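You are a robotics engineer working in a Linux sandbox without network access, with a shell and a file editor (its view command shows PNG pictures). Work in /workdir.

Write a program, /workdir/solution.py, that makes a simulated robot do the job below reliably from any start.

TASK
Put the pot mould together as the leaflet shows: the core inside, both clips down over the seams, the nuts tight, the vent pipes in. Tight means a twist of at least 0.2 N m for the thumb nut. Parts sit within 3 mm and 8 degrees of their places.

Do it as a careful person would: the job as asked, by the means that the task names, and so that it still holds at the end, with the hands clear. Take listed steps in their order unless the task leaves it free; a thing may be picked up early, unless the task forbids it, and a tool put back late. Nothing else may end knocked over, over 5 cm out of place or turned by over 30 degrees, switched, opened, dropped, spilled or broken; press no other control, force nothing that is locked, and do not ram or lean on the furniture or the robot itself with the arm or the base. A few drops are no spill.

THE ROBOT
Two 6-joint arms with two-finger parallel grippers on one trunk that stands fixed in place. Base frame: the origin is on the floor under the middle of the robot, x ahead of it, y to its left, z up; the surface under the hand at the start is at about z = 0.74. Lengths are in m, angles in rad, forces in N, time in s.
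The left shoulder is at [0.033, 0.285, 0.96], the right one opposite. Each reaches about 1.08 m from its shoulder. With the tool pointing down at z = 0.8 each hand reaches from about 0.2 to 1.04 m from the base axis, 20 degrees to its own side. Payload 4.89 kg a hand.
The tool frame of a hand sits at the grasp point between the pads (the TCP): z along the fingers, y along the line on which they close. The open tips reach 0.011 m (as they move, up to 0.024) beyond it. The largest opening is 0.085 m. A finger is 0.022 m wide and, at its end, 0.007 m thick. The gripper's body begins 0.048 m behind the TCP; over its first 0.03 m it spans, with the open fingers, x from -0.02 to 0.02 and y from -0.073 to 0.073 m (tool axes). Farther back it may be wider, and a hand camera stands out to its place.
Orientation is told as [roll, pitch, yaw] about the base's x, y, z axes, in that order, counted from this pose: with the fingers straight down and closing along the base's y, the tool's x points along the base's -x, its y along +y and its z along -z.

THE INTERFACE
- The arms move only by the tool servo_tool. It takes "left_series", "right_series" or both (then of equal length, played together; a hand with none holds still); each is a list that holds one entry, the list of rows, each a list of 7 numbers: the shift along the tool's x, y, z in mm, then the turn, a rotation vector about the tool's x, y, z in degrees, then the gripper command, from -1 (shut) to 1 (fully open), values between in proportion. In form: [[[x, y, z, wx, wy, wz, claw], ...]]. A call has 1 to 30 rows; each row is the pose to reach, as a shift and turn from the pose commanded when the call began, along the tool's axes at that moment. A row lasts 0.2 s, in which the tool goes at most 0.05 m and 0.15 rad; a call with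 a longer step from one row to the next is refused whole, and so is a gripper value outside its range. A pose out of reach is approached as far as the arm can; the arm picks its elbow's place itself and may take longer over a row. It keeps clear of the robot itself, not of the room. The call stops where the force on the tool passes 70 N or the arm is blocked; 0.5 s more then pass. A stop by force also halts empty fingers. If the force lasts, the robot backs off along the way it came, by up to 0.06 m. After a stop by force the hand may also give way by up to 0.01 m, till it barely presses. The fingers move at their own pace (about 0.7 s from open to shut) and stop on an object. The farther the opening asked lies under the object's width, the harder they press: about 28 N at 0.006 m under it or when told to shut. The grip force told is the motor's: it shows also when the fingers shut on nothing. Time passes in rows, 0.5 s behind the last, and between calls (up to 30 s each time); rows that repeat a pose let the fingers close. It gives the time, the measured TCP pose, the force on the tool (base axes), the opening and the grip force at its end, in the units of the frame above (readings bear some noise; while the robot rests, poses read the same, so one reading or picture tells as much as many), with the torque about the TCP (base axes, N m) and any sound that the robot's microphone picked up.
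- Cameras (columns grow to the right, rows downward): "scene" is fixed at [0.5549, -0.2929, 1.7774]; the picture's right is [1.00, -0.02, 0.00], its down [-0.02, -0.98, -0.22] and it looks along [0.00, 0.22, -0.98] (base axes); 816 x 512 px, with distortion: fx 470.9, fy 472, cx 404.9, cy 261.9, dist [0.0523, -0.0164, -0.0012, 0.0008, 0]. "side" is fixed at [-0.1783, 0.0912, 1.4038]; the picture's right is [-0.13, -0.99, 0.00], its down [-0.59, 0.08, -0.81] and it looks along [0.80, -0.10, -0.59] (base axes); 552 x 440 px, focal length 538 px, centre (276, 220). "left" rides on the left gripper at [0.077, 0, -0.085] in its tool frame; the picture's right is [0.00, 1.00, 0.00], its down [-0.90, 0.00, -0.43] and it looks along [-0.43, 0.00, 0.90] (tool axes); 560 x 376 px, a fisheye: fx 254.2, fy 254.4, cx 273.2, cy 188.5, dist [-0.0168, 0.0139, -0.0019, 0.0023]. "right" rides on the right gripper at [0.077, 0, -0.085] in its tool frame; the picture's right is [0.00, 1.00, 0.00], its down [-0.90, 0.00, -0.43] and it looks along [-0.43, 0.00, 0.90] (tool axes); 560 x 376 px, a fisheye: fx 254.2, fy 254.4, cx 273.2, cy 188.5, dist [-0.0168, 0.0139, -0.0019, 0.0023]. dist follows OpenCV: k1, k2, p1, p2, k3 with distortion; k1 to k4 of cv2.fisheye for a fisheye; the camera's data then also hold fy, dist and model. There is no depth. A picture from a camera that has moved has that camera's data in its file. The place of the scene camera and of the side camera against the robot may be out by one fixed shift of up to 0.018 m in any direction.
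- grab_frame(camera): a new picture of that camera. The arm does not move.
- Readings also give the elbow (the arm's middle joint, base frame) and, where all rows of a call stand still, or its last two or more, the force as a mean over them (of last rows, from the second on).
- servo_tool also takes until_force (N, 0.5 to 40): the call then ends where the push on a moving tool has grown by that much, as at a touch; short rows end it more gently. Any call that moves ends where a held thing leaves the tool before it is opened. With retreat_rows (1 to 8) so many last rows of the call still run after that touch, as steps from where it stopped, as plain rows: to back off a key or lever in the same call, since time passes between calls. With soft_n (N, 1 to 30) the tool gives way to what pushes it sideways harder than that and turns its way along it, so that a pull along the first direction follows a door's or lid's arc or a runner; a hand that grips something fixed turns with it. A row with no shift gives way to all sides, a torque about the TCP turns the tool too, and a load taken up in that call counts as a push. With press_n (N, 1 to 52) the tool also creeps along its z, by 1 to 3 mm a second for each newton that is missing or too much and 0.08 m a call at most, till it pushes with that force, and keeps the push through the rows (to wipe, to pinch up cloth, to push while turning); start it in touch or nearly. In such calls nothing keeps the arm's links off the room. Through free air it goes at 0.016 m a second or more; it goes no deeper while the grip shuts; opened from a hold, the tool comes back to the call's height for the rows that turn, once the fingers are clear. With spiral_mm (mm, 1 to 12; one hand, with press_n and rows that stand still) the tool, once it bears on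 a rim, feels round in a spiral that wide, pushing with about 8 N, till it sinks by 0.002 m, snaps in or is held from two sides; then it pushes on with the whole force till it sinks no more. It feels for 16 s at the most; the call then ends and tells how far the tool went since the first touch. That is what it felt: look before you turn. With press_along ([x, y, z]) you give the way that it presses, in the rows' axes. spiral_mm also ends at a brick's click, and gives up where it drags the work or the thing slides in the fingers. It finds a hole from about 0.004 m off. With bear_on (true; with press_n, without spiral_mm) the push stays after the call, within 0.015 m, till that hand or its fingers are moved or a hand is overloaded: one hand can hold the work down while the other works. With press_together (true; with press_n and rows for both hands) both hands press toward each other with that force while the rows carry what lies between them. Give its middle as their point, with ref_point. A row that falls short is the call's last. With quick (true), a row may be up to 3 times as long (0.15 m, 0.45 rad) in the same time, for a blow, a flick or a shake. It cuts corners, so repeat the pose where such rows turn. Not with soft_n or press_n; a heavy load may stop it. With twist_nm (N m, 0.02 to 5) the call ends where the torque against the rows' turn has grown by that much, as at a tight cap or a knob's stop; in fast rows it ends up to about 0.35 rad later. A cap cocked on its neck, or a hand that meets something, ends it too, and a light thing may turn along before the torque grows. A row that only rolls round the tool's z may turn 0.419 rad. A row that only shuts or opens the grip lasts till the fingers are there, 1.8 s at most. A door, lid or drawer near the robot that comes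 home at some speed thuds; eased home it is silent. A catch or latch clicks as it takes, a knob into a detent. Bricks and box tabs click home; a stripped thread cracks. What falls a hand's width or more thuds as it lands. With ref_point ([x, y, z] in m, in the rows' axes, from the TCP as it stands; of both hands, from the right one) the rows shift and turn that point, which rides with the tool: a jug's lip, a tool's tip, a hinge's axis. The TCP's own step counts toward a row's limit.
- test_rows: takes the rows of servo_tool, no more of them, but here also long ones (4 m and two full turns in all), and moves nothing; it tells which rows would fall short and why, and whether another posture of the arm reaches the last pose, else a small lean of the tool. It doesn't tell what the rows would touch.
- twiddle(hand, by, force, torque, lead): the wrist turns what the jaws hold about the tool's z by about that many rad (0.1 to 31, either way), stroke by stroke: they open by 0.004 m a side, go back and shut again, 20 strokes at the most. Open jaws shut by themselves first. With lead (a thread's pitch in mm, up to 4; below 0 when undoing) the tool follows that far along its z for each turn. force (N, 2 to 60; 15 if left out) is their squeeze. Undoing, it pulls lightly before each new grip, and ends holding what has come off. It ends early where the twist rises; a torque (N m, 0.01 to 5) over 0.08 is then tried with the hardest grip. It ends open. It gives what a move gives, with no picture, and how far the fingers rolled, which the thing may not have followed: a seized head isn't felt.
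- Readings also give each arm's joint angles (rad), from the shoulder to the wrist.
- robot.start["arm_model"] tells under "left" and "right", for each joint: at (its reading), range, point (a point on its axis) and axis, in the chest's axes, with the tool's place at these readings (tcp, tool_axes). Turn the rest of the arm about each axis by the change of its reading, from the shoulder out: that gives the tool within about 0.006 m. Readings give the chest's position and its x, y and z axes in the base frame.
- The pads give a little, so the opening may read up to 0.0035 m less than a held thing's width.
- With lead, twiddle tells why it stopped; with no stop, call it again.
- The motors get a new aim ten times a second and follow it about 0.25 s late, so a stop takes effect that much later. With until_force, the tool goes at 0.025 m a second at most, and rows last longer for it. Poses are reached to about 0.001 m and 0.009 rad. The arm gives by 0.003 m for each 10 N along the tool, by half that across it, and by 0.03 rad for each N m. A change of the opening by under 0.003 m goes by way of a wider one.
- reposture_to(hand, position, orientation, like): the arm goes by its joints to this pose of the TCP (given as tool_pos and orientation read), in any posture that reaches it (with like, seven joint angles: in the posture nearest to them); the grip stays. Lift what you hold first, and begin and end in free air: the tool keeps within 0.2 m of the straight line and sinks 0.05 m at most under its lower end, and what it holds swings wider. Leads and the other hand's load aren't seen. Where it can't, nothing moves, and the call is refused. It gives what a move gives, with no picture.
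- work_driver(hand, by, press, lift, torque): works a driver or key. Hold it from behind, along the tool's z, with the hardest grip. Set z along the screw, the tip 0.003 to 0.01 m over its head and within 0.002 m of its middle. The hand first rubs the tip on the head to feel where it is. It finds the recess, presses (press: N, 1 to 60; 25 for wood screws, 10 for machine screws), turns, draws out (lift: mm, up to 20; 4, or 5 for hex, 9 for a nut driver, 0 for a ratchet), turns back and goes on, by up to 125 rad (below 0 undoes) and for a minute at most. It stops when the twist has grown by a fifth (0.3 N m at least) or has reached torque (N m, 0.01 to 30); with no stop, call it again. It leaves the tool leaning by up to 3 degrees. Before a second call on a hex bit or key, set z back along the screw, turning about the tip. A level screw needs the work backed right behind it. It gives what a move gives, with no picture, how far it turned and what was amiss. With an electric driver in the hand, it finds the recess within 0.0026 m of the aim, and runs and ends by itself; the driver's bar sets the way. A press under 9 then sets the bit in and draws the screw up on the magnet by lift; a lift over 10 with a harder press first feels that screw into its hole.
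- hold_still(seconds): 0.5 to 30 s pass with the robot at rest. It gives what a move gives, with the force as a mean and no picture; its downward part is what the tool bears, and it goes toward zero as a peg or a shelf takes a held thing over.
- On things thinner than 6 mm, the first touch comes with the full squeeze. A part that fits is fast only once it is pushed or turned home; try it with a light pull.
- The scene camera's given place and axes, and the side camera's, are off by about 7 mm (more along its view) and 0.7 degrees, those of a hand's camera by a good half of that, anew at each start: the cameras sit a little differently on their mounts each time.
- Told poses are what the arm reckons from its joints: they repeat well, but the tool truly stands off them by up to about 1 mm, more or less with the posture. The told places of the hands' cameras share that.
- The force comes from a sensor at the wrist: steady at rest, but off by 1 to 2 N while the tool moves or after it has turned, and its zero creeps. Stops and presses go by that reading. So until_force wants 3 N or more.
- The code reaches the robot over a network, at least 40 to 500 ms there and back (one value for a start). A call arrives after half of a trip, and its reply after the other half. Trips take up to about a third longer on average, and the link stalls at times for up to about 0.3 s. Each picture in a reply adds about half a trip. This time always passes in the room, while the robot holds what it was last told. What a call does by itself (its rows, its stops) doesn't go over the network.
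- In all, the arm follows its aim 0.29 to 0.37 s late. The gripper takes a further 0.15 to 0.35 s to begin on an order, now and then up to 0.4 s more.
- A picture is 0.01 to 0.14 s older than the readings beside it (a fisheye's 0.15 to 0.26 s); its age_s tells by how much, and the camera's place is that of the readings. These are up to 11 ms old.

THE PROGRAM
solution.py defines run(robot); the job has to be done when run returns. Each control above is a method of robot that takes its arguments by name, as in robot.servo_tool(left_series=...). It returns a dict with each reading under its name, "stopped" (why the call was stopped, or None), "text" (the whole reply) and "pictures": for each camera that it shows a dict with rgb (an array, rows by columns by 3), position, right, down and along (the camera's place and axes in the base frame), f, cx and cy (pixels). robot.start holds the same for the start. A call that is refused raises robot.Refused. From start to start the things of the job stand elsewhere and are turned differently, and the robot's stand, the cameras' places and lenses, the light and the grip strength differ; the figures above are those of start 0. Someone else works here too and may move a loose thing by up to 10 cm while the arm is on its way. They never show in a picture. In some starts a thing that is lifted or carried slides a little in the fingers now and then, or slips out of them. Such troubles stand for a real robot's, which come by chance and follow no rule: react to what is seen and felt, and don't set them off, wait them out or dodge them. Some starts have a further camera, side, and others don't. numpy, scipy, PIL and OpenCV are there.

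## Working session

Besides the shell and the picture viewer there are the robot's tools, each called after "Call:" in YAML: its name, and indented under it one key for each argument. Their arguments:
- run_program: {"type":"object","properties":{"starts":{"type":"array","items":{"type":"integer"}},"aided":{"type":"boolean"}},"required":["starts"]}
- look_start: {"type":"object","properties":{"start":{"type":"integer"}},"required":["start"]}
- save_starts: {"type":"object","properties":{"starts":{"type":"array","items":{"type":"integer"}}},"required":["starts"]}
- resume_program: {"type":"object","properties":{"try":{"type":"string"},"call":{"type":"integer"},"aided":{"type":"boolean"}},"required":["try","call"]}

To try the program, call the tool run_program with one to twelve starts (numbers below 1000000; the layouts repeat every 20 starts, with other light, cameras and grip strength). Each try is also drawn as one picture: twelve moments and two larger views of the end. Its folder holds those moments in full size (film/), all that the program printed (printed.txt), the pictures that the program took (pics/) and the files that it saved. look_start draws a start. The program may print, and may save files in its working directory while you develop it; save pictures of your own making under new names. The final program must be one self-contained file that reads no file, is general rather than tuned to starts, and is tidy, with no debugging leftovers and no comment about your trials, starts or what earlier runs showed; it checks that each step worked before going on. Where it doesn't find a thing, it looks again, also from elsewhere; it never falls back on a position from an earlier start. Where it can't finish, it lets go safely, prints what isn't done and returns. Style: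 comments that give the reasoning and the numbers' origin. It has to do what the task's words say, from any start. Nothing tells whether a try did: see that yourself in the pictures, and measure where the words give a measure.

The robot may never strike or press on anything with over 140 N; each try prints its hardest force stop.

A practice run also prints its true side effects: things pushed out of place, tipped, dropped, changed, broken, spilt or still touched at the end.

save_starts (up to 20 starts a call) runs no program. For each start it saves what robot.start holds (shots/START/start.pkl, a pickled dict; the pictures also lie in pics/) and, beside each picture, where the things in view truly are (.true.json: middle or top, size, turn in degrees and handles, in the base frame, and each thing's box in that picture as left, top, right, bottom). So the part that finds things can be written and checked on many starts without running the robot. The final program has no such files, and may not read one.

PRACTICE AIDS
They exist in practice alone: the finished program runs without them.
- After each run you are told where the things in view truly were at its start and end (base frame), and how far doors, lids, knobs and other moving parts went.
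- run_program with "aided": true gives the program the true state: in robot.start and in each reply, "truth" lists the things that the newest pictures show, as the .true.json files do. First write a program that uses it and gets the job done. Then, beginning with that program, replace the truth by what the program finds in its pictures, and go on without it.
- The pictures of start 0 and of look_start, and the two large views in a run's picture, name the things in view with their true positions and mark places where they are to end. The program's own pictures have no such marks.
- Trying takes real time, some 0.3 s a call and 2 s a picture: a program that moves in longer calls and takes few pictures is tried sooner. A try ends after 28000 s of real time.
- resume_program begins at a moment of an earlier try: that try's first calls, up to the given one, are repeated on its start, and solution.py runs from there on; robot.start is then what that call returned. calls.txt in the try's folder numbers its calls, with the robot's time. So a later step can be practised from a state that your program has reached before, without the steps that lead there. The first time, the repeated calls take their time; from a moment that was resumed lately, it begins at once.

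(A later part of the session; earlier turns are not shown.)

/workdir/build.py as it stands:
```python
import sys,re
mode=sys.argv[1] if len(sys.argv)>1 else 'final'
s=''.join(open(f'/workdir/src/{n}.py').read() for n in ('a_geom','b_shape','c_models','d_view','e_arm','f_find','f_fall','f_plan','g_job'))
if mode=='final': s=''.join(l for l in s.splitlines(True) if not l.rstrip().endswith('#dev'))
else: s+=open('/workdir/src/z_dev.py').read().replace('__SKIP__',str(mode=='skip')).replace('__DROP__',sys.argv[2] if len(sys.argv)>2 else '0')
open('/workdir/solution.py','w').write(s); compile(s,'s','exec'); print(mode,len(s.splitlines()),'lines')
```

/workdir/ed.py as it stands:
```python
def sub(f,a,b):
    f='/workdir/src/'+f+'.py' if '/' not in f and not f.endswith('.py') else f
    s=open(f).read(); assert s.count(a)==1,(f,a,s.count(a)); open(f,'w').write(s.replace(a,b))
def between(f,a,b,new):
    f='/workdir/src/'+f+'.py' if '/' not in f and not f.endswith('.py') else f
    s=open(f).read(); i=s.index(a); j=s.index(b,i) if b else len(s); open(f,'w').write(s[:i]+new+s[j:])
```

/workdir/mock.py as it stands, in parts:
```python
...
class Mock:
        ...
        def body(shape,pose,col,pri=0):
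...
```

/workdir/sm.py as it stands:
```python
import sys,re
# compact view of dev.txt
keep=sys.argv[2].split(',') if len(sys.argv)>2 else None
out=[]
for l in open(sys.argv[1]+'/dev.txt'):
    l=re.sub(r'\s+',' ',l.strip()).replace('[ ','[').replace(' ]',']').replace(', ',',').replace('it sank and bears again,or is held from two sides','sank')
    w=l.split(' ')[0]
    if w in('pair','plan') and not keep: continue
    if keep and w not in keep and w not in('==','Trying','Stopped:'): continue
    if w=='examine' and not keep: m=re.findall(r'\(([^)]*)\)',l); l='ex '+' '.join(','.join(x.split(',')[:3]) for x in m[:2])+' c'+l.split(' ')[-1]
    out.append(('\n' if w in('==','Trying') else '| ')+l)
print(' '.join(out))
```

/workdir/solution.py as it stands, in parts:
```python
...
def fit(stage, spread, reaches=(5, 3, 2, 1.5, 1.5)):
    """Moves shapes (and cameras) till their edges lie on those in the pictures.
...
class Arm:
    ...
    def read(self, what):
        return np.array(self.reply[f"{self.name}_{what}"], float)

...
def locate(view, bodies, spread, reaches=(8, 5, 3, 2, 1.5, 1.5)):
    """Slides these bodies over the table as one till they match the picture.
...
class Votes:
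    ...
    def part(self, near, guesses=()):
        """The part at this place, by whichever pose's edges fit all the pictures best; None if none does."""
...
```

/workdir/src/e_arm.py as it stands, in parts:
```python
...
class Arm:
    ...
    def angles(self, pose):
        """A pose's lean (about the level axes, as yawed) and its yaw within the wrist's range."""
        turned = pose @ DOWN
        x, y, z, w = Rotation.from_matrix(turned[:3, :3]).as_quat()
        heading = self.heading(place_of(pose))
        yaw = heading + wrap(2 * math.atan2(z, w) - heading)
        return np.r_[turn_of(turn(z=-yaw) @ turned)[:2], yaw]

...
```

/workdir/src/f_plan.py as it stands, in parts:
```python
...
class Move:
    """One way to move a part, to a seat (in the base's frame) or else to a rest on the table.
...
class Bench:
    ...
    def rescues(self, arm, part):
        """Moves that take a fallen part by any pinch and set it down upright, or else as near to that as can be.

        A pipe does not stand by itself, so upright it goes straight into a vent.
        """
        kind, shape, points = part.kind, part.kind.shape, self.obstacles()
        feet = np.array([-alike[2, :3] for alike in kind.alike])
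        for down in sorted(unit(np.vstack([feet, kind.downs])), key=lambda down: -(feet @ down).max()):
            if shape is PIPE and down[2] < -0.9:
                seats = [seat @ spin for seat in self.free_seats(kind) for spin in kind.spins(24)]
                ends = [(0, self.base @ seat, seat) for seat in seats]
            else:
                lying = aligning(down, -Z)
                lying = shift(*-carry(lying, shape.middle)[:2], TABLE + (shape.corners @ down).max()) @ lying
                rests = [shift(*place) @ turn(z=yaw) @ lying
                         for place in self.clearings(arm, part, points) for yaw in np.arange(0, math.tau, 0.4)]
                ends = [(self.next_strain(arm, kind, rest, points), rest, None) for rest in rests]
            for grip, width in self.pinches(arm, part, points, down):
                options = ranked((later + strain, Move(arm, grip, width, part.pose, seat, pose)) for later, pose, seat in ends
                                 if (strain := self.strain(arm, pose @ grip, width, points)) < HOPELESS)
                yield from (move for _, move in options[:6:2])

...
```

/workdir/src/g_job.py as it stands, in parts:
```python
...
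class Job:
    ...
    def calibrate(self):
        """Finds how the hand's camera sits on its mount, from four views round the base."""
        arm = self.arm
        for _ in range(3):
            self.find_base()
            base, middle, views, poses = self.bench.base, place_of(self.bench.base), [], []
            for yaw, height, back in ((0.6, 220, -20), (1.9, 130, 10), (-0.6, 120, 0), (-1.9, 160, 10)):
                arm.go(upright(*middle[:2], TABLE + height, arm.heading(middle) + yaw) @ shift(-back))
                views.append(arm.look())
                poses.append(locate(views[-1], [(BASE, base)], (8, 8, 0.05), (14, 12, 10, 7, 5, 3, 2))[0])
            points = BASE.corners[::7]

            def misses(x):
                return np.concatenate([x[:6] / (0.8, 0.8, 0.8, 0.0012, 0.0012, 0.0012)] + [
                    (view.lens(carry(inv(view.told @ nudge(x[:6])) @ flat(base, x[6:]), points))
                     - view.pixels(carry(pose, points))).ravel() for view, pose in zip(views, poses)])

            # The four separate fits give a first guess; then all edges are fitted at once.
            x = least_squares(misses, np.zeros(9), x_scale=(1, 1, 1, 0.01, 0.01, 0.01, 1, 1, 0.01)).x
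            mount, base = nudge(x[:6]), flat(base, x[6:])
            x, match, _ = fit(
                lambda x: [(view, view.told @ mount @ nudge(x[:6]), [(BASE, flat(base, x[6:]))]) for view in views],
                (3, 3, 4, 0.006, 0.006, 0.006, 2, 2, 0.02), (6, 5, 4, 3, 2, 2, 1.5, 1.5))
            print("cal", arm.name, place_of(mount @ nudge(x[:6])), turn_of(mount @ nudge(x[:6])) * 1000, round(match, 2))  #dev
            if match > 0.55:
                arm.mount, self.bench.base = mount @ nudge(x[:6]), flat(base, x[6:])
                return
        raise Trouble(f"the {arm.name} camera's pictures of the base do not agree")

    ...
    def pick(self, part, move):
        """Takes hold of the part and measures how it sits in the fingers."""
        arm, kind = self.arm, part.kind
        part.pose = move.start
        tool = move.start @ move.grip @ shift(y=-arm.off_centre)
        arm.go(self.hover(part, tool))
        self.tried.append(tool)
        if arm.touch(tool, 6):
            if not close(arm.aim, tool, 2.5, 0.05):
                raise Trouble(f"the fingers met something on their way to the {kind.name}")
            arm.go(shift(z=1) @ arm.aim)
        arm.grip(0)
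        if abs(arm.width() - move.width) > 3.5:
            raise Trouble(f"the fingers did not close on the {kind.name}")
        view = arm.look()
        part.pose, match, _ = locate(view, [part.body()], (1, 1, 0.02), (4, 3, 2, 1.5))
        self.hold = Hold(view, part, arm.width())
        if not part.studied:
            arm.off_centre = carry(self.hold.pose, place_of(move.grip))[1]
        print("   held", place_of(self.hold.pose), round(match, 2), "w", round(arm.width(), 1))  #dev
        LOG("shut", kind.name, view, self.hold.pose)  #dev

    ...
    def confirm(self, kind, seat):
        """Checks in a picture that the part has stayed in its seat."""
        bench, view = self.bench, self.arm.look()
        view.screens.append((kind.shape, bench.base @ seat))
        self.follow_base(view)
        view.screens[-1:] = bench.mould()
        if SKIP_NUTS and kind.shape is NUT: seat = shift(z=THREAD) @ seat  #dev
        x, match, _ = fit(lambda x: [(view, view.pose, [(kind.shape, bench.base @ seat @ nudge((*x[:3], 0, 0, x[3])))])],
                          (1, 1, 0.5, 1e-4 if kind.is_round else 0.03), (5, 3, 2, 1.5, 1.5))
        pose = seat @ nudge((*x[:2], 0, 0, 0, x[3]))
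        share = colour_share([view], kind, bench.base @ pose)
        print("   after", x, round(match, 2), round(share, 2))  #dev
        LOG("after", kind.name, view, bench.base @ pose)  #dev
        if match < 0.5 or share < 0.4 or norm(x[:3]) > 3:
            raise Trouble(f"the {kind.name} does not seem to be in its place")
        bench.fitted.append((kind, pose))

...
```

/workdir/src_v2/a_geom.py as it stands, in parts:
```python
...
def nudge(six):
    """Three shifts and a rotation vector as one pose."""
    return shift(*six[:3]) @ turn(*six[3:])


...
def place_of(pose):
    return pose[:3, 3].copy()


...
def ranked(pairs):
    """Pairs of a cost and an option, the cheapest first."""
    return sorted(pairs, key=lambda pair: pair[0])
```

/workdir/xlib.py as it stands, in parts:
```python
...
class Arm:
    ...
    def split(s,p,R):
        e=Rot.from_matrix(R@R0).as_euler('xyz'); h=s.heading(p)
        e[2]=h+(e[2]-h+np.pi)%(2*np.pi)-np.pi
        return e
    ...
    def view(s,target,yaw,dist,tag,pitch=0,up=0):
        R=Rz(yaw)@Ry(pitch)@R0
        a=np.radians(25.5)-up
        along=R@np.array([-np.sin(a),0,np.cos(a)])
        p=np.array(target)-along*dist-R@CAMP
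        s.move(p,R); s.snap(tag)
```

```bash
cd /workdir && python3 - <<'E'
from ed import *
s=open('src/a_geom.py').read()
open('src/a_geom.py','w').write('''"""Puts the pot mould together: core, two halves, two clips, plate, two nuts, two vent pipes.

Every part is modelled as a solid. It is found by its colour and outline, then measured by fitting
the model's edges to the hand camera's pictures: on the table, in the fingers and in its seat. The
last millimetres go by feel. A part that slips is looked for from all sides, stood up and taken again.

Lengths are in mm and angles in rad.
"""

'''+s)
sub('src/f_plan.py','''                options = ranked((later + strain, Move(arm, grip, width, part.pose, seat, pose)) for later, pose, seat in ends
                                 if''','''                options = ranked((later + strain, Move(arm, grip, width, part.pose, seat, pose))
                                 for later, pose, seat in ends
                                 if''')
sub('src/g_job.py','''        x, match, _ = fit(lambda x: [(view, view.pose, [(kind.shape, bench.base @ seat @ nudge((*x[:3], 0, 0, x[3])))])],
                          (1, 1, 0.5, 1e-4 if kind.is_round else 0.03), (5, 3, 2, 1.5, 1.5))''','''        x, match, _ = fit(
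            lambda x: [(view, view.pose, [(kind.shape, bench.base @ seat @ nudge((*x[:3], 0, 0, x[3])))])],
            (1, 1, 0.5, 1e-4 if kind.is_round else 0.03))''')
sub('src/g_job.py','''        part.pose, match, _ = locate(view, [part.body()], (1, 1, 0.02), (4, 3, 2, 1.5))''','''        part.pose = locate(view, [part.body()], (1, 1, 0.02), (4, 3, 2, 1.5))[0]''')
sub('src/g_job.py','''place_of(self.hold.pose), round(match, 2), "w"''','''place_of(self.hold.pose), "w"''')
E
cat > lint.py <<'E'
import ast,collections,re
src=open('/workdir/solution.py').read(); t=ast.parse(src)
loads=collections.Counter(n.id for n in ast.walk(t) if isinstance(n,ast.Name) and isinstance(n.ctx,ast.Load))
attrs=collections.Counter(n.attr for n in ast.walk(t) if isinstance(n,ast.Attribute) and isinstance(n.ctx,ast.Load))
for n in ast.walk(t):
    if isinstance(n,(ast.FunctionDef,ast.ClassDef)) and not loads[n.name]+attrs[n.name] and not n.name.startswith('__'): print('unused def',n.name)
    if isinstance(n,ast.Attribute) and isinstance(n.ctx,ast.Store) and not attrs[n.attr]: print('unused attr',n.attr)
    if isinstance(n,(ast.Import,ast.ImportFrom)):
        for a in n.names:
            if not loads[a.asname or a.name]: print('unused import',a.name)
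    if isinstance(n,ast.FunctionDef):
        l={x.id for x in ast.walk(n) if isinstance(x,ast.Name) and isinstance(x.ctx,ast.Load)}
        for x in {x.id for x in ast.walk(n) if isinstance(x,ast.Name) and isinstance(x.ctx,ast.Store)}|{a.arg for a in n.args.args}:
            if x not in l and x not in('_','self'): print('unused local',n.name,x)
for n in t.body:
    if isinstance(n,ast.Assign):
        for x in ast.walk(n.targets[0]):
            if isinstance(x,ast.Name) and not loads[x.id]: print('unused const',x.id)
for i,l in enumerate(src.split('\n'),1):
    if len(l)>120: print('long',i)
print([l.strip() for l in src.split('\n') if 'print(' in l or 'LOG' in l or 'SKIP' in l])
E
python3 build.py final; python3 lint.py; grep -n "^# -----" -B3 solution.py | grep -c . ; python3 build.py skip; OMP_NUM_THREADS=1 timeout 560 python3 mock.py 12 2>&1 | tail -8
```

```text
final 1737 lines
unused local angles y
unused local angles x
['print(f"Trying again: {trouble}.")', 'print(f"Stopped: {trouble}. Not done: {missing or \'the last check\'}.")', 'print(f"The arm could not be parked: {trouble}.")']
44
skip 1809 lines
   down [-0.  -0.   0.4]
   press [-0.  -0.   0.2]
   base [-0.1 -0. ] 0.7 1566
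   after [-0.5 -0.3  0.4  0. ] 0.94 1.0
   base [-0.   0.1] 0.76 2207
   audit 1.0
   audit 1.0
MOCK t 498 crashes [] [('core', (0, 0, 18), 1.0), ('half', (2, 0, 15), 1.0), ('clip', (1, -57, 14), 1.0), ('half', (1, 0, 14), 1.0), ('clip', (1, 56, 14), 1.0), ('plate', (1, 0, 64), 1.0), ('pipe', (1, 30, 64), 1.0), ('pipe', (1, -30, 64), 1.0), ('nut', (-59, 0, 79), 1.0), ('nut', (61, -1, 79), 1.0)]
```

```bash
cd /workdir && python3 - <<'E'
from ed import *
sub('src/e_arm.py','''        x, y, z, w = Rotation.from_matrix(turned[:3, :3]).as_quat()''','''        z, w = Rotation.from_matrix(turned[:3, :3]).as_quat()[2:]''')
E
python3 build.py skip 0.3
```

```text
skip 1809 lines
```

Call:
run_program:
  starts: [97,83,84,85,86,88]
  aided: true

```text
start 97: the program ran to its end; ended at 1110 s after 514 calls; force stops 0; side effects: none; picture: runs/022_start97/film.png
truly, at the start (base frame, m): mould base middle [0.622, 0.073, 0.781], turned -60.0 degrees; mould core middle [0.649, -0.222, 0.759], turned -161.0 degrees; mould half middle [0.321, 0.154, 0.765], turned 130.0 degrees; seam clip middle [0.49, 0.031, 0.76], turned 162.0 degrees; mould half middle [0.453, 0.238, 0.765], turned 75.0 degrees; seam clip middle [0.529, 0.33, 0.76], turned 115.0 degrees; pouring plate middle [0.865, -0.148, 0.755], turned 41.0 degrees; vent pipe middle [0.808, 0.009, 0.778], turned 103.0 degrees; vent pipe middle [0.82, -0.046, 0.778], turned 103.0 degrees; thumb nut middle [0.634, -0.116, 0.747], turned -13.0 degrees; thumb nut middle [0.504, -0.041, 0.747], turned 127.0 degrees; leaflet middle [0.788, 0.286, 0.873], turned -47.0 degrees; teal mailer left inner wall middle [0.889, -0.314, 0.741], turned to 0.0 degrees (shut 90.0, open 0.0); pipe rack middle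 [0.814, -0.018, 0.75], turned -77.0 degrees; teal mailer left wall top middle [0.914, -0.338, 0.741], turned to 0.0 degrees (shut 90.0, open 0.0); teal mailer left front ear middle [0.884, -0.431, 0.741], turned to -0.0 degrees (shut 90.0, open 0.0)
truly, at the end (base frame, m): mould base middle [0.622, 0.073, 0.781], turned -60.0 degrees; mould core middle [0.622, 0.074, 0.777], turned -161.0 degrees; mould half middle [0.64, 0.042, 0.779], turned -60.0 degrees; seam clip middle [0.574, 0.045, 0.774], turned -60.0 degrees; mould half middle [0.605, 0.105, 0.779], turned 120.0 degrees; seam clip middle [0.672, 0.102, 0.774], turned -60.0 degrees; pouring plate middle [0.623, 0.074, 0.819], turned -60.0 degrees; vent pipe middle [0.649, 0.089, 0.83], turned 105.0 degrees; vent pipe middle [0.597, 0.059, 0.83], turned 135.0 degrees; thumb nut middle [0.593, 0.126, 0.827], turned -96.0 degrees; thumb nut middle [0.652, 0.022, 0.827], turned 64.0 degrees
truly, parts that move: teal mailer left inner wall turns from 90 (shut) to 0 (open) degrees: 0 at the start, 0 to 0 on the way, 0 at the end; teal mailer left wall top turns from 90 (shut) to 0 (open) degrees: 0 at the start, 0 to 0 on the way, 0 at the end; teal mailer left front ear turns from 90 (shut) to 0 (open) degrees: -0 at the start, -0 to -0 on the way, -0 at the end; teal mailer left outer wall turns from 90 (shut) to 0 (open) degrees: 0 at the start, 0 to 0 on the way, 0 at the end; teal mailer left back ear turns from 90 (shut) to 0 (open) degrees: 0 at the start, 0 to 0 on the way, 0 at the end

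start 83: the program ran to its end; ended at 600 s after 308 calls; force stops 0; side effects: none; picture: runs/022_start83/film.png
truly, at the start (base frame, m): mould base middle [0.565, -0.113, 0.781], turned 178.0 degrees; mould core middle [0.53, 0.216, 0.759], turned -77.0 degrees; mould half middle [0.395, 0.172, 0.765], turned -29.0 degrees; seam clip middle [0.43, -0.123, 0.76], turned -98.0 degrees; mould half middle [0.401, 0.027, 0.765], turned -178.0 degrees; seam clip middle [0.649, 0.107, 0.76], turned 76.0 degrees; pouring plate middle [0.595, -0.295, 0.755], turned -103.0 degrees; vent pipe middle [0.415, -0.308, 0.778], turned 111.0 degrees; vent pipe middle [0.435, -0.36, 0.778], turned 111.0 degrees; thumb nut middle [0.377, -0.096, 0.747], turned 68.0 degrees; thumb nut middle [0.427, -0.185, 0.747], turned -23.0 degrees; leaflet middle [0.803, -0.047, 0.873], turned -94.0 degrees; teal mailer left inner wall middle [0.457, -0.551, 0.741], turned to 0.0 degrees (shut 90.0, open 0.0); teal mailer left back ear middle [0.544, -0.63, 0.741], turned to 0.0 degrees (shut 90.0, open 0.0); teal mailer left wall top middle [0.457, -0.585, 0.741], turned to 0.0 degrees (shut 90.0, open 0.0); teal mailer left lid wing middle [0.632, -0.64, 0.741], turned to 0.0 degrees (shut 90.0, open 0.0)
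truly, at the end (base frame, m): mould base middle [0.565, -0.113, 0.781], turned 178.0 degrees; mould core middle [0.565, -0.113, 0.777], turned -79.0 degrees; mould half middle [0.6, -0.115, 0.779], turned -3.0 degrees; seam clip middle [0.561, -0.17, 0.774], turned 177.0 degrees; mould half middle [0.528, -0.112, 0.779], turned 177.0 degrees; seam clip middle [0.567, -0.057, 0.774], turned -3.0 degrees; pouring plate middle [0.565, -0.114, 0.819], turned 178.0 degrees; vent pipe middle [0.564, -0.144, 0.83], turned 102.0 degrees; vent pipe middle [0.567, -0.084, 0.83], turned 102.0 degrees; thumb nut middle [0.505, -0.111, 0.827], turned 68.0 degrees; thumb nut middle [0.625, -0.116, 0.827], turned -19.0 degrees; teal mailer left front ear middle [0.371, -0.63, 0.741], turned to -0.0 degrees (shut 90.0, open 0.0); teal mailer front wall middle [0.37, -0.75, 0.741], turned to 0.0 degrees (shut 90.0, open 0.0); teal mailer left wall top middle [0.457, -0.585, 0.741], turned to 0.0 degrees (shut 90.0, open 0.0); teal mailer left outer wall middle [0.457, -0.62, 0.741], turned to 0.0 degrees (shut 90.0, open 0.0); teal mailer left inner wall middle [0.457, -0.551, 0.741], turned to 0.0 degrees (shut 90.0, open 0.0)
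truly, parts that move: teal mailer left inner wall turns from 90 (shut) to 0 (open) degrees: 0 at the start, 0 to 0 on the way, 0 at the end; teal mailer left back ear turns from 90 (shut) to 0 (open) degrees: 0 at the start, 0 to 0 on the way, 0 at the end; teal mailer left wall top turns from 90 (shut) to 0 (open) degrees: 0 at the start, 0 to 0 on the way, 0 at the end; teal mailer left lid wing turns from 90 (shut) to 0 (open) degrees: 0 at the start, 0 to 0 on the way, 0 at the end; teal mailer left outer wall turns from 90 (shut) to 0 (open) degrees: 0 at the start, 0 to 0 on the way, 0 at the end; teal mailer left front ear turns from 90 (shut) to 0 (open) degrees: -0 at the start, -0 to -0 on the way, -0 at the end; teal mailer front wall turns from 90 (shut) to 0 (open) degrees: 0 at the start, 0 to 0 on the way, 0 at the end

start 84: the program ran to its end; ended at 1111 s after 489 calls; force stops 0; side effects: none; picture: runs/022_start84/film.png
truly, at the start (base frame, m): mould base middle [0.602, 0.004, 0.781], turned -138.0 degrees; mould core middle [0.582, 0.191, 0.759], turned 27.0 degrees; mould half middle [0.381, 0.086, 0.765], turned -36.0 degrees; seam clip middle [0.668, 0.176, 0.76], turned 87.0 degrees; mould half middle [0.494, 0.28, 0.765], turned 94.0 degrees; seam clip middle [0.74, 0.053, 0.76], turned 95.0 degrees; pouring plate middle [0.792, -0.046, 0.755], turned -45.0 degrees; vent pipe middle [0.672, -0.105, 0.778], turned 132.0 degrees; vent pipe middle [0.709, -0.147, 0.778], turned 132.0 degrees; thumb nut middle [0.567, -0.128, 0.747], turned -51.0 degrees; thumb nut middle [0.877, -0.136, 0.747], turned 42.0 degrees; pipe rack middle [0.69, -0.126, 0.75], turned -48.0 degrees; leaflet middle [0.874, 0.194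, 0.873], turned -43.0 degrees; teal mailer left inner wall middle [0.889, -0.314, 0.741], turned to 0.0 degrees (shut 90.0, open 0.0); teal mailer left wall top middle [0.914, -0.338, 0.741], turned to 0.0 degrees (shut 90.0, open 0.0); teal mailer left front ear middle [0.884, -0.431, 0.741], turned to -0.0 degrees (shut 90.0, open 0.0)
truly, at the end (base frame, m): mould base middle [0.602, 0.004, 0.781], turned -138.0 degrees; mould core middle [0.602, 0.004, 0.777], turned 20.0 degrees; mould half middle [0.629, 0.029, 0.779], turned 42.0 degrees; seam clip middle [0.563, 0.047, 0.774], turned 43.0 degrees; mould half middle [0.575, -0.021, 0.779], turned -138.0 degrees; seam clip middle [0.64, -0.038, 0.774], turned -138.0 degrees; pouring plate middle [0.602, 0.004, 0.819], turned 42.0 degrees; vent pipe middle [0.622, -0.018, 0.83], turned 87.0 degrees; vent pipe middle [0.582, 0.027, 0.83], turned 132.0 degrees; thumb nut middle [0.558, -0.036, 0.827], turned -103.0 degrees; thumb nut middle [0.647, 0.044, 0.827], turned 86.0 degrees
truly, parts that move: teal mailer left inner wall turns from 90 (shut) to 0 (open) degrees: 0 at the start, 0 to 0 on the way, 0 at the end; teal mailer left wall top turns from 90 (shut) to 0 (open) degrees: 0 at the start, 0 to 0 on the way, 0 at the end; teal mailer left front ear turns from 90 (shut) to 0 (open) degrees: -0 at the start, -0 to -0 on the way, -0 at the end; teal mailer left outer wall turns from 90 (shut) to 0 (open) degrees: 0 at the start, 0 to 0 on the way, 0 at the end; teal mailer left back ear turns from 90 (shut) to 0 (open) degrees: 0 at the start, 0 to 0 on the way, 0 at the end; teal mailer left lid wing turns from 90 (shut) to 0 (open) degrees: 0 at the start, 0 to 0 on the way, 0 at the end
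Trying again: the fingers did not close on the half.

start 85: the program ran to its end; ended at 1381 s after 677 calls; force stops 0; side effects: none; picture: runs/022_start85/film.png
truly, at the start (base frame, m): mould base middle [0.66, 0.009, 0.781], turned 89.0 degrees; mould core middle [0.48, 0.038, 0.759], turned -76.0 degrees; mould half middle [0.413, 0.341, 0.765], turned 176.0 degrees; seam clip middle [0.702, 0.161, 0.76], turned 71.0 degrees; mould half middle [0.585, 0.28, 0.765], turned 111.0 degrees; seam clip middle [0.478, 0.212, 0.76], turned 37.0 degrees; pouring plate middle [0.684, -0.239, 0.755], turned 109.0 degrees; vent pipe middle [0.507, -0.063, 0.778], turned 74.0 degrees; vent pipe middle [0.492, -0.117, 0.778], turned 74.0 degrees; thumb nut middle [0.549, 0.167, 0.747], turned -65.0 degrees; thumb nut middle [0.391, 0.046, 0.747], turned 130.0 degrees; pipe rack middle [0.499, -0.09, 0.75], turned -106.0 degrees; teal mailer left inner wall middle [0.507, -0.351, 0.741], turned to 0.0 degrees (shut 90.0, open 0.0); teal mailer left wall top middle [0.507, -0.385, 0.741], turned to 0.0 degrees (shut 90.0, open 0.0); teal mailer left outer wall middle [0.507, -0.42, 0.741], turned to 0.0 degrees (shut 90.0, open 0.0); teal mailer left back ear middle [0.594, -0.43, 0.741], turned to 0.0 degrees (shut 90.0, open 0.0)
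truly, at the end (base frame, m): mould base middle [0.66, 0.009, 0.781], turned 89.0 degrees; mould core middle [0.661, 0.009, 0.777], turned -48.0 degrees; mould half middle [0.661, 0.046, 0.779], turned 88.0 degrees; seam clip middle [0.716, 0.007, 0.774], turned -91.0 degrees; mould half middle [0.66, -0.027, 0.779], turned -91.0 degrees; seam clip middle [0.604, 0.011, 0.774], turned 90.0 degrees; pouring plate middle [0.66, 0.009, 0.819], turned -91.0 degrees; vent pipe middle [0.631, 0.01, 0.83], turned 104.0 degrees; vent pipe middle [0.691, 0.008, 0.83], turned 70.0 degrees; thumb nut middle [0.659, -0.051, 0.827], turned 157.0 degrees; thumb nut middle [0.662, 0.069, 0.827], turned -140.0 degrees; teal mailer front wall middle [0.419, -0.55, 0.741], turned to 0.0 degrees (shut 90.0, open 0.0); teal mailer right front ear middle [0.42, -0.67, 0.741], turned to -0.0 degrees (shut 90.0, open 0.0); teal mailer left front ear middle [0.42, -0.43, 0.741], turned to -0.0 degrees (shut 90.0, open 0.0); teal mailer middle [0.507, -0.55, 0.741], turned -90.0 degrees; teal mailer right outer wall middle [0.507, -0.68, 0.741], turned to -0.0 degrees (shut 90.0, open 0.0)
truly, parts that move: teal mailer left inner wall turns from 90 (shut) to 0 (open) degrees: 0 at the start, 0 to 0 on the way, 0 at the end; teal mailer left wall top turns from 90 (shut) to 0 (open) degrees: 0 at the start, 0 to 0 on the way, 0 at the end; teal mailer left outer wall turns from 90 (shut) to 0 (open) degrees: 0 at the start, 0 to 0 on the way, 0 at the end; teal mailer left back ear turns from 90 (shut) to 0 (open) degrees: 0 at the start, 0 to 0 on the way, 0 at the end; teal mailer front wall turns from 90 (shut) to 0 (open) degrees: 0 at the start, 0 to 0 on the way, 0 at the end; teal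 mailer right front ear turns from 90 (shut) to 0 (open) degrees: -0 at the start, -0 to -0 on the way, -0 at the end; teal mailer left front ear turns from 90 (shut) to 0 (open) degrees: -0 at the start, -0 to -0 on the way, -0 at the end; teal mailer right outer wall turns from 90 (shut) to 0 (open) degrees: -0 at the start, -0 to -0 on the way, -0 at the end
Trying again: the fingers met something on their way to the pipe.
Trying again: the fingers met something on their way to the pipe.

start 86: the program ran to its end; ended at 3264 s after 1492 calls; force stops 0; side effects: mould nut on the floor; picture: runs/022_start86/film.png
truly, at the start (base frame, m): mould base middle [0.687, -0.054, 0.781], turned 22.0 degrees; mould core middle [0.856, 0.15, 0.759], turned -94.0 degrees; mould half middle [0.672, 0.195, 0.765], turned 127.0 degrees; seam clip middle [0.578, 0.077, 0.76], turned -179.0 degrees; mould half middle [0.828, 0.265, 0.765], turned -81.0 degrees; seam clip middle [0.537, 0.033, 0.76], turned 80.0 degrees; pouring plate middle [0.826, -0.26, 0.755], turned -75.0 degrees; vent pipe middle [0.629, -0.22, 0.778], turned 94.0 degrees; vent pipe middle [0.633, -0.276, 0.778], turned 94.0 degrees; thumb nut middle [0.851, -0.053, 0.747], turned -33.0 degrees; thumb nut middle [0.543, -0.101, 0.747], turned 5.0 degrees; pipe rack middle [0.631, -0.248, 0.75], turned -86.0 degrees
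truly, at the end (base frame, m): mould base middle [0.687, -0.053, 0.781], turned 22.0 degrees; mould core middle [0.687, -0.054, 0.777], turned -82.0 degrees; mould half middle [0.654, -0.066, 0.779], turned -158.0 degrees; seam clip middle [0.708, -0.105, 0.774], turned -158.0 degrees; mould half middle [0.721, -0.04, 0.779], turned 21.0 degrees; seam clip middle [0.667, 0.0, 0.774], turned 21.0 degrees; pouring plate middle [0.687, -0.053, 0.819], turned 22.0 degrees; vent pipe middle [0.629, -0.22, 0.778], turned 94.0 degrees; vent pipe middle [0.633, -0.276, 0.778], turned 94.0 degrees; thumb nut middle [0.743, -0.031, 0.827], turned -13.0 degrees; thumb nut middle [0.173, -1.237, 0.007], turned 59.0 degrees; teal mailer left front ear middle [0.57, -0.58, 0.741], turned to -0.0 degrees (shut 90.0, open 0.0); teal mailer front wall middle [0.569, -0.7, 0.741], turned to 0.0 degrees (shut 90.0, open 0.0)
truly, parts that move: teal mailer left front ear turns from 90 (shut) to 0 (open) degrees: -0 at the start, -0 to -0 on the way, -0 at the end; teal mailer front wall turns from 90 (shut) to 0 (open) degrees: 0 at the start, 0 to 0 on the way, 0 at the end; teal mailer left inner wall turns from 90 (shut) to 0 (open) degrees: 0 at the start, 0 to 0 on the way, 0 at the end; teal mailer left wall top turns from 90 (shut) to 0 (open) degrees: 0 at the start, 0 to 0 on the way, 0 at the end; teal mailer left back ear turns from 90 (shut) to 0 (open) degrees: 0 at the start, 0 to 0 on the way, 0 at the end; teal mailer left lid wing turns from 90 (shut) to 0 (open) degrees: 0 at the start, 0 to 0 on the way, 0 at the end; teal mailer left outer wall turns from 90 (shut) to 0 (open) degrees: 0 at the start, 0 to 0 on the way, 0 at the end
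t is to be seen.
Trying again: no loose nut is to be seen.
Trying again: the right hand did not arrive: it fell short.
Trying again: the right hand did not arrive: it fell short.
Trying again: the right hand did not arrive: it fell short.
Trying again: no loose nut is to be seen.
Trying again: the right hand did not arrive: it fell short.
Trying again: the right hand did not arrive: it fell short.
Trying again: no loose nut is to be seen.
Stopped: a nut could not be fitted. Not done: nut, pipe.

start 88: the program ran to its end; ended at 782 s after 339 calls; force stops 0; side effects: none; picture: runs/022_start88/film.png
truly, at the start (base frame, m): mould base middle [0.434, -0.033, 0.781], turned 5.0 degrees; mould core middle [0.37, 0.154, 0.759], turned 23.0 degrees; mould half middle [0.407, 0.272, 0.765], turned 47.0 degrees; seam clip middle [0.393, 0.091, 0.76], turned -81.0 degrees; mould half middle [0.591, 0.172, 0.765], turned -8.0 degrees; seam clip middle [0.653, -0.131, 0.76], turned -52.0 degrees; pouring plate middle [0.364, -0.201, 0.755], turned -11.0 degrees; vent pipe middle [0.554, -0.159, 0.778], turned 101.0 degrees; vent pipe middle [0.564, -0.214, 0.778], turned 101.0 degrees; thumb nut middle [0.462, -0.363, 0.747], turned 4.0 degrees; thumb nut middle [0.484, -0.249, 0.747], turned 131.0 degrees; leaflet middle [0.802, -0.179, 0.873], turned -88.0 degrees; teal mailer left lid wing middle [0.632, -0.59, 0.741], turned to 0.0 degrees (shut 90.0, open 0.0); pipe rack middle [0.559, -0.187, 0.75], turned -79.0 degrees; teal mailer left back ear middle [0.544, -0.58, 0.741], turned to 0.0 degrees (shut 90.0, open 0.0); teal mailer left inner wall middle [0.457, -0.501, 0.741], turned to 0.0 degrees (shut 90.0, open 0.0)
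truly, at the end (base frame, m): mould base middle [0.434, -0.033, 0.781], turned 4.0 degrees; mould core middle [0.434, -0.033, 0.777], turned 27.0 degrees; mould half middle [0.47, -0.03, 0.779], turned 4.0 degrees; seam clip middle [0.43, 0.024, 0.774], turned 4.0 degrees; mould half middle [0.398, -0.035, 0.779], turned -176.0 degrees; seam clip middle [0.437, -0.088, 0.774], turned -176.0 degrees; pouring plate middle [0.434, -0.033, 0.819], turned 4.0 degrees; vent pipe middle [0.431, -0.004, 0.83], turned 109.0 degrees; vent pipe middle [0.436, -0.064, 0.83], turned 109.0 degrees; thumb nut middle [0.374, -0.037, 0.827], turned 8.0 degrees; thumb nut middle [0.494, -0.028, 0.827], turned 136.0 degrees; teal mailer left front ear middle [0.37, -0.58, 0.741], turned to -0.0 degrees (shut 90.0, open 0.0); teal mailer front wall middle [0.369, -0.7, 0.741], turned to 0.0 degrees (shut 90.0, open 0.0); teal mailer left outer wall middle [0.457, -0.57, 0.741], turned to 0.0 degrees (shut 90.0, open 0.0); teal mailer left wall top middle [0.457, -0.535, 0.741], turned to 0.0 degrees (shut 90.0, open 0.0); teal mailer left inner wall middle [0.457, -0.501, 0.741], turned to 0.0 degrees (shut 90.0, open 0.0)
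truly, parts that move: teal mailer left lid wing turns from 90 (shut) to 0 (open) degrees: 0 at the start, 0 to 0 on the way, 0 at the end; teal mailer left back ear turns from 90 (shut) to 0 (open) degrees: 0 at the start, 0 to 0 on the way, 0 at the end; teal mailer left inner wall turns from 90 (shut) to 0 (open) degrees: 0 at the start, 0 to 0 on the way, 0 at the end; teal mailer left front ear turns from 90 (shut) to 0 (open) degrees: -0 at the start, -0 to -0 on the way, -0 at the end; teal mailer front wall turns from 90 (shut) to 0 (open) degrees: 0 at the start, 0 to 0 on the way, 0 at the end; teal mailer left outer wall turns from 90 (shut) to 0 (open) degrees: 0 at the start, 0 to 0 on the way, 0 at the end; teal mailer left wall top turns from 90 (shut) to 0 (open) degrees: 0 at the start, 0 to 0 on the way, 0 at the end
Trying again: the half does not stand as it seemed to.
```

```bash
cd /workdir && ls runs | tail -20 && python3 sm.py runs/022_start86 INJECT,lies,move,peak | tail -60
```

```text
015_start75
015_start76
015_start87
016_start77
016_start78
016_start79
016_start81
016_start82
016_start90
017_start81
018_start90
019_start90
020_start90
021_start79
022_start83
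022_start84
022_start85
022_start86
022_start88
022_start97

== core t 78 
Trying again: the core does not stand as it seemed to. 
== core t 96 | peak [790.2 152. 766.9] 0.49 | lies [(4.61,0.84,0),(0.0,0.0,174)] [789.6 150.3 759.6] | lies [(4.68,0.85,0),(4.66,0.84,0),(0.0,0.0,175)] [789.7 150.2 759.9] | move left seat [0. 0. 30.] 52.5 leans 0 0 
== half t 192 
== half t 237 
== clip t 281 
== clip t 318 
== plate t 366 | INJECT 0.71 [33.4 -115.6 88.] 
Trying again: injected drop. 
== plate t 409 | peak [762.5 -146.5 763.4] 1.85 | peak [678.3 -165.2 754.] 0.33 | peak [949.7 -202.6 782.1] 0.43 | peak [743.8 -230.7 754.] 0.26 | peak [846.7 -165.2 754.] 0.25 | peak [706.3 -81. 754.] 0.14 | peak [949.7 -62.2 791.5] 0.15 | lies [(6.09,0.85,0),(6.09,0.85,0),(6.08,0.85,0)] [758.1 -155.3 755.] | lies [(6.22,0.86,0),(6.22,0.86,0),(6.2,0.86,0)] [758.3 -155.4 755.3] | move right seat [0. 0. 34.] 36 leans 0 0 
== nut t 499 
== nut t 531 | INJECT 0.64 [-96.4 3.3 106.9] 
Trying again: injected drop. 
== nut t 562 | peak [623.9 -266.3 782.] 0.12 | lies [(1.97,0.44,102),(1.29,0.32,83),(1.25,0.29,89)] [629.4 -269.6 780.6] | peak [943.3 -168.4 782.] 0.15 | peak [591.3 -284.4 870.] 0.13 | lies [(0.49,0.21,110),(0.45,0.19,118),(0.45,0.22,78)] [950.6 -170.2 788.8] | lies [(1.18,0.27,48),(1.06,0.24,48),(1.05,0.23,134)] [586.3 -306.2 863.8] | peak [446.9 50.1 866.] 0.11 | lies [(1.61,0.38,63),(1.45,0.36,97),(1.43,0.34,85)] [445.8 54.5 858.] | lies [(1.6,0.36,78),(1.46,0.34,77),(1.41,0.32,105)] [429.6 71.8 846.8] | peak [764.9 -541.9 762.] 0.26 | peak [732.9 -529.9 754.] 0.21 | peak [780.9 -561.9 750.] 0.23 | peak [480.9 -465.9 750.] 0.12 | lies [(1.56,0.41,82),(1.47,0.35,72),(1.44,0.38,82)] [485.1 -465. 764.6] 
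Trying again: no loose nut is to be seen. 
== nut t 901 | peak [623.9 -266.3 782.] 0.1 | lies [(2.13,0.47,94),(1.79,0.41,100),(1.38,0.33,91)] [629.8 -268.2 779.8] 
Trying again: the right hand did not arrive: it fell short. 
== nut t 972 | peak [443.9 -250.3 850.] 0.14 | peak [459.9 -230.3 858.] 0.11 | lies [(1.64,0.41,52),(1.58,0.41,47),(1.53,0.38,137)] [446. -246.5 849.9] | lies [(1.66,0.42,50),(1.58,0.39,49),(1.58,0.4,45)] [453.4 -236.7 856.9] | lies [(1.36,0.37,61),(1.29,0.31,128),(1.18,0.29,111)] [422.7 -228.5 866.8] | lies [(1.21,0.3,136),(1.1,0.3,28),(1.05,0.26,92)] [437.2 -205.3 864.4] | peak [623.9 -266.3 782.] 0.11 | lies [(1.77,0.4,102),(1.43,0.35,84),(1.34,0.3,69)] [628.9 -267.8 780.7] | peak [639.3 -204.4 774.] 0.25 | peak [943.3 -168.4 782.] 0.13 | peak [591.3 -284.4 870.] 0.14 | lies [(2.1,0.42,93),(1.88,0.36,75)] [641.3 -204.4 774.] | lies [(0.45,0.2,117),(0.41,0.19,59),(0.39,0.19,59)] [952.4 -177. 779.7] | lies [(1.09,0.28,129),(0.91,0.23,25),(0.84,0.22,129)] [588. -290.8 865.1] | peak [764.8 -542. 762.] 0.26 | peak [728.8 -530. 754.] 0.22 | peak [780.8 -562. 750.] 0.22 | peak [480.8 -466. 750.] 0.11 | peak [584.8 -530. 754.] 0.12 | peak [752.8 -518. 774.] 0.11 | lies [(1.28,0.32,128),(1.18,0.3,59)] [480.8 -466.6 759.3] | lies [(0.0,0.0,83),(0.0,0.0,87)] [592.4 -541.7 735.6] | peak [484. -447.7 754.] 0.27 | peak [492. -403.7 778.] 0.18 | peak [504. -431.7 770.] 0.13 | peak [464. -463.7 746.] 0.15 | peak [516. -395.7 814.] 0.12 | peak [468. -415.7 786.] 0.12 | lies [(2.48,0.54,69),(2.32,0.48,93)] [489.6 -444.7 756.4] | lies [(1.38,0.32,99),(1.36,0.31,108),(1.26,0.29,64)] [473.1 -431.7 751.3] | lies [(2.2,0.51,111),(2.01,0.47,96),(1.91,0.49,99)] [495.4 -400.5 785.2] | lies [(2.47,0.54,69),(2.35,0.52,57),(2.33,0.48,93)] [489.7 -444.6 756.5] | lies [(1.2,0.28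,104),(1.16,0.27,102),(1.12,0.26,71)] [470.2 -434.3 751.7] | lies [(2.46,0.54,69),(2.3,0.48,93),(2.28,0.48,93)] [489.7 -444.6 756.5] | lies [(1.22,0.29,64),(1.12,0.27,65),(1.12,0.26,115)] [471.4 -435.5 751.2] | lies [(1.96,0.48,89),(1.92,0.46,99),(1.66,0.39,71)] [499.5 -394.8 792.1] | lies [(2.19,0.49,89),(2.16,0.5,111),(2.03,0.47,104)] [495. -404. 783.1] 
Trying again: no loose nut is to be seen. 
== nut t 1492 | peak [395.9 161.7 842.] 0.1 | lies [(0.87,0.35,50),(0.65,0.25,51),(0.63,0.27,80)] [400.4 168.8 831.1] | lies [(1.37,0.31,59),(1.34,0.28,103),(1.14,0.25,88)] [374. 139.4 859.9] | peak [623.9 -266.3 782.] 0.11 | lies [(1.74,0.4,99),(1.28,0.29,69),(1.19,0.28,87)] [628.9 -267.7 782.1] | peak [943.2 -168.4 782.] 0.15 | peak [591.2 -284.4 870.] 0.13 | lies [(0.47,0.21,120),(0.45,0.22,73),(0.44,0.21,122)] [951.8 -173.3 778.] | lies [(1.12,0.25,47),(1.07,0.25,132),(1.04,0.24,50)] [595.2 -296.7 869.7] | peak [447. 53.8 862.] 0.11 | lies [(1.49,0.37,100),(1.49,0.37,74),(1.46,0.36,64)] [447.1 51.9 866.4] | lies [(1.63,0.38,80),(1.57,0.36,76),(1.55,0.33,105)] [428.5 74.2 845.8] | peak [769. -550.2 754.] 0.25 | peak [733. -530.2 754.] 0.21 | peak [761. -526.2 774.] 0.17 | peak [477. -466.2 750.] 0.12 | peak [777. -574.2 746.] 0.14 | lies [(1.39,0.34,99),(1.36,0.34,122),(1.29,0.32,61)] [473.1 -469.1 755.9] | peak [484.2 -447.8 754.] 0.27 | peak [492.2 -403.8 778.] 0.2 | peak [468.2 -467.8 746.] 0.14 | peak [468.2 -411.8 790.] 0.11 | peak [500.2 -427.8 774.] 0.11 | lies [(2.44,0.51,95),(2.1,0.44,102)] [489.3 -445.3 758.9] | lies [(1.24,0.29,103),(1.22,0.29,48),(1.2,0.29,83)] [469.4 -434.8 752.6] | lies [(2.17,0.5,110),(1.75,0.43,71),(1.54,0.38,64)] [496.5 -399.8 785.9] | lies [(2.45,0.5,95),(2.41,0.5,95),(2.39,0.52,83)] [489.2 -445.4 758.8] | lies [(1.21,0.28,103),(1.17,0.28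,64),(1.11,0.27,84)] [470.5 -433.1 749.9] | lies [(2.34,0.52,91),(2.28,0.5,92),(2.04,0.47,93)] [495.4 -403.8 783.4] | lies [(2.46,0.5,94),(2.27,0.51,67),(2.16,0.45,99)] [489.4 -445. 759.] | lies [(1.35,0.3,65),(1.19,0.25,78),(1.18,0.26,115)] [470.7 -436.5 752.9] 
Trying again: no loose nut is to be seen. 
== nut t 2026 | peak [447.9 -250.3 850.] 0.15 | lies [(1.75,0.42,135),(1.56,0.39,51)] [444.5 -249.2 849.] | lies [(1.36,0.38,62),(1.26,0.31,85),(1.25,0.32,110)] [426.8 -227.8 864.5] | peak [623.9 -266.3 778.] 0.11 | lies [(1.82,0.4,107),(1.53,0.37,92),(1.43,0.32,66)] [629.3 -270. 778.7] 
Trying again: the right hand did not arrive: it fell short. 
== nut t 2124 
Trying again: the right hand did not arrive: it fell short. 
== nut t 2182 | peak [623.9 -266.3 782.] 0.1 | lies [(1.74,0.39,105),(1.54,0.35,67),(1.4,0.34,83)] [628.9 -269.1 780.3] 
Trying again: the right hand did not arrive: it fell short. 
== nut t 2284 | peak [623.9 -266.3 778.] 0.12 | lies [(1.76,0.39,105),(1.46,0.34,91),(1.4,0.34,84)] [629.1 -269.2 780.2] | peak [436.2 -94.3 818.] 0.13 | lies [(1.71,0.49,49),(1.69,0.49,137),(1.48,0.43,137)] [433.9 -100.5 808.1] | lies [(1.47,0.29,88),(1.46,0.3,69),(1.38,0.28,87)] [410.5 -112.4 832.4] | peak [943.2 -168.3 782.] 0.15 | peak [947.2 -228.3 782.] 0.1 | lies [(0.5,0.22,76),(0.43,0.19,122),(0.42,0.19,110)] [950.1 -167.2 789.2] | peak [446.9 57.8 854.] 0.11 | lies [(1.54,0.37,64),(1.52,0.35,68),(1.51,0.35,119)] [444.9 52. 860.] | lies [(1.53,0.35,73),(1.42,0.3,100),(1.38,0.31,89)] [433.7 78.6 832.9] | peak [764.9 -542.2 762.] 0.25 | peak [740.9 -534.2 754.] 0.2 | peak [780.9 -562.2 750.] 0.21 | peak [476.9 -466.2 754.] 0.13 | peak [716.9 -526.2 762.] 0.15 | peak [588.9 -522.2 750.] 0.11 | lies [(1.27,0.3,127),(1.25,0.3,73),(1.18,0.28,56)] [482.2 -466.9 757.2] | lies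 [(0.43,0.14,69),(0.0,0.0,63)] [584.8 -525.9 754.3] | peak [412.1 -371.8 782.] 0.1 | lies [(1.66,0.48,132),(1.65,0.44,136),(1.53,0.4,45)] [399.3 -374.2 772.4] | lies [(1.81,0.36,80),(1.71,0.33,120),(1.68,0.33,92)] [432.5 -370.2 788.] 
Trying again: no loose nut is to be seen. 
== nut t 2711 | peak [443.9 -250.3 850.] 0.15 | peak [459.9 -230.3 858.] 0.12 | peak [487.9 -270.3 758.] 0.11 | lies [(1.57,0.39,58),(1.53,0.39,128),(1.46,0.35,64)] [453.5 -245.2 852.5] | lies [(1.64,0.42,45),(1.61,0.39,59),(1.58,0.4,134)] [454.1 -239.8 857.7] | lies [(1.73,0.43,87),(1.69,0.42,87),(1.56,0.47,53)] [488.3 -270.2 749.7] | lies [(1.32,0.31,84),(1.32,0.35,89),(1.18,0.29,111)] [430.4 -222.6 847.6] | lies [(1.19,0.33,54),(1.12,0.28,90),(1.06,0.3,64)] [437.4 -208.1 860.6] | peak [623.9 -266.3 782.] 0.12 | lies [(2.21,0.49,93),(1.23,0.3,83),(1.17,0.26,84)] [630.2 -269. 781.1] | lies [(1.18,0.24,68),(1.13,0.27,96),(0.78,0.15,111)] [620.5 -257. 767.7] 
Trying again: the right hand did not arrive: it fell short. 
== nut t 2856 
Trying again: the right hand did not arrive: it fell short. 
== nut t 2910 | peak [623.9 -266.3 782.] 0.11 | lies [(2.0,0.45,98),(1.75,0.39,106),(1.31,0.3,68)] [629.1 -267.6 781.5] | peak [943.2 -168.4 782.] 0.16 | lies [(0.55,0.22,122),(0.5,0.2,122),(0.48,0.18,54)] [946.2 -179.6 777.6] | peak [769. -550.2 758.] 0.26 | peak [733. -530.2 758.] 0.21 | peak [761. -526.2 774.] 0.18 | peak [477. -466.2 750.] 0.11 | peak [785. -570.2 746.] 0.16 | lies [(1.32,0.33,123),(1.22,0.3,70),(1.19,0.3,69)] [480.7 -466.2 757.5] | peak [448.1 -93.6 826.] 0.13 | lies [(1.65,0.5,133),(1.58,0.45,135),(1.55,0.47,133)] [442.1 -95.1 823.5] | lies [(1.55,0.31,90),(1.4,0.28,88),(1.36,0.28,91)] [419.9 -109.3 830.4] | peak [484.2 -447.9 754.] 0.27 | peak [496.2 -399.9 786.] 0.17 | peak [468.2 -467.9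 746.] 0.15 | peak [468.2 -415.9 786.] 0.12 | peak [500.2 -427.9 766.] 0.1 | lies [(2.29,0.47,95),(2.24,0.45,100),(2.24,0.46,95)] [490.2 -444.8 759.3] | lies [(1.93,0.46,100),(1.75,0.42,72),(1.74,0.43,111)] [499.7 -393.3 798.2] | lies [(2.41,0.5,58),(2.25,0.5,68),(2.21,0.45,95)] [481.3 -450.4 752.] | lies [(1.24,0.3,62),(1.21,0.28,74),(1.17,0.27,168)] [466.9 -433.9 749.8] | lies [(2.06,0.51,98),(1.98,0.5,98),(1.82,0.47,72)] [494.1 -402.9 785.8] | lies [(2.24,0.46,95),(2.23,0.49,68),(2.23,0.46,95)] [490.1 -444.8 759.4] 
Trying again: no loose nut is to be seen. | Stopped: a nut could not be fitted. Not done: nut,pipe.
```

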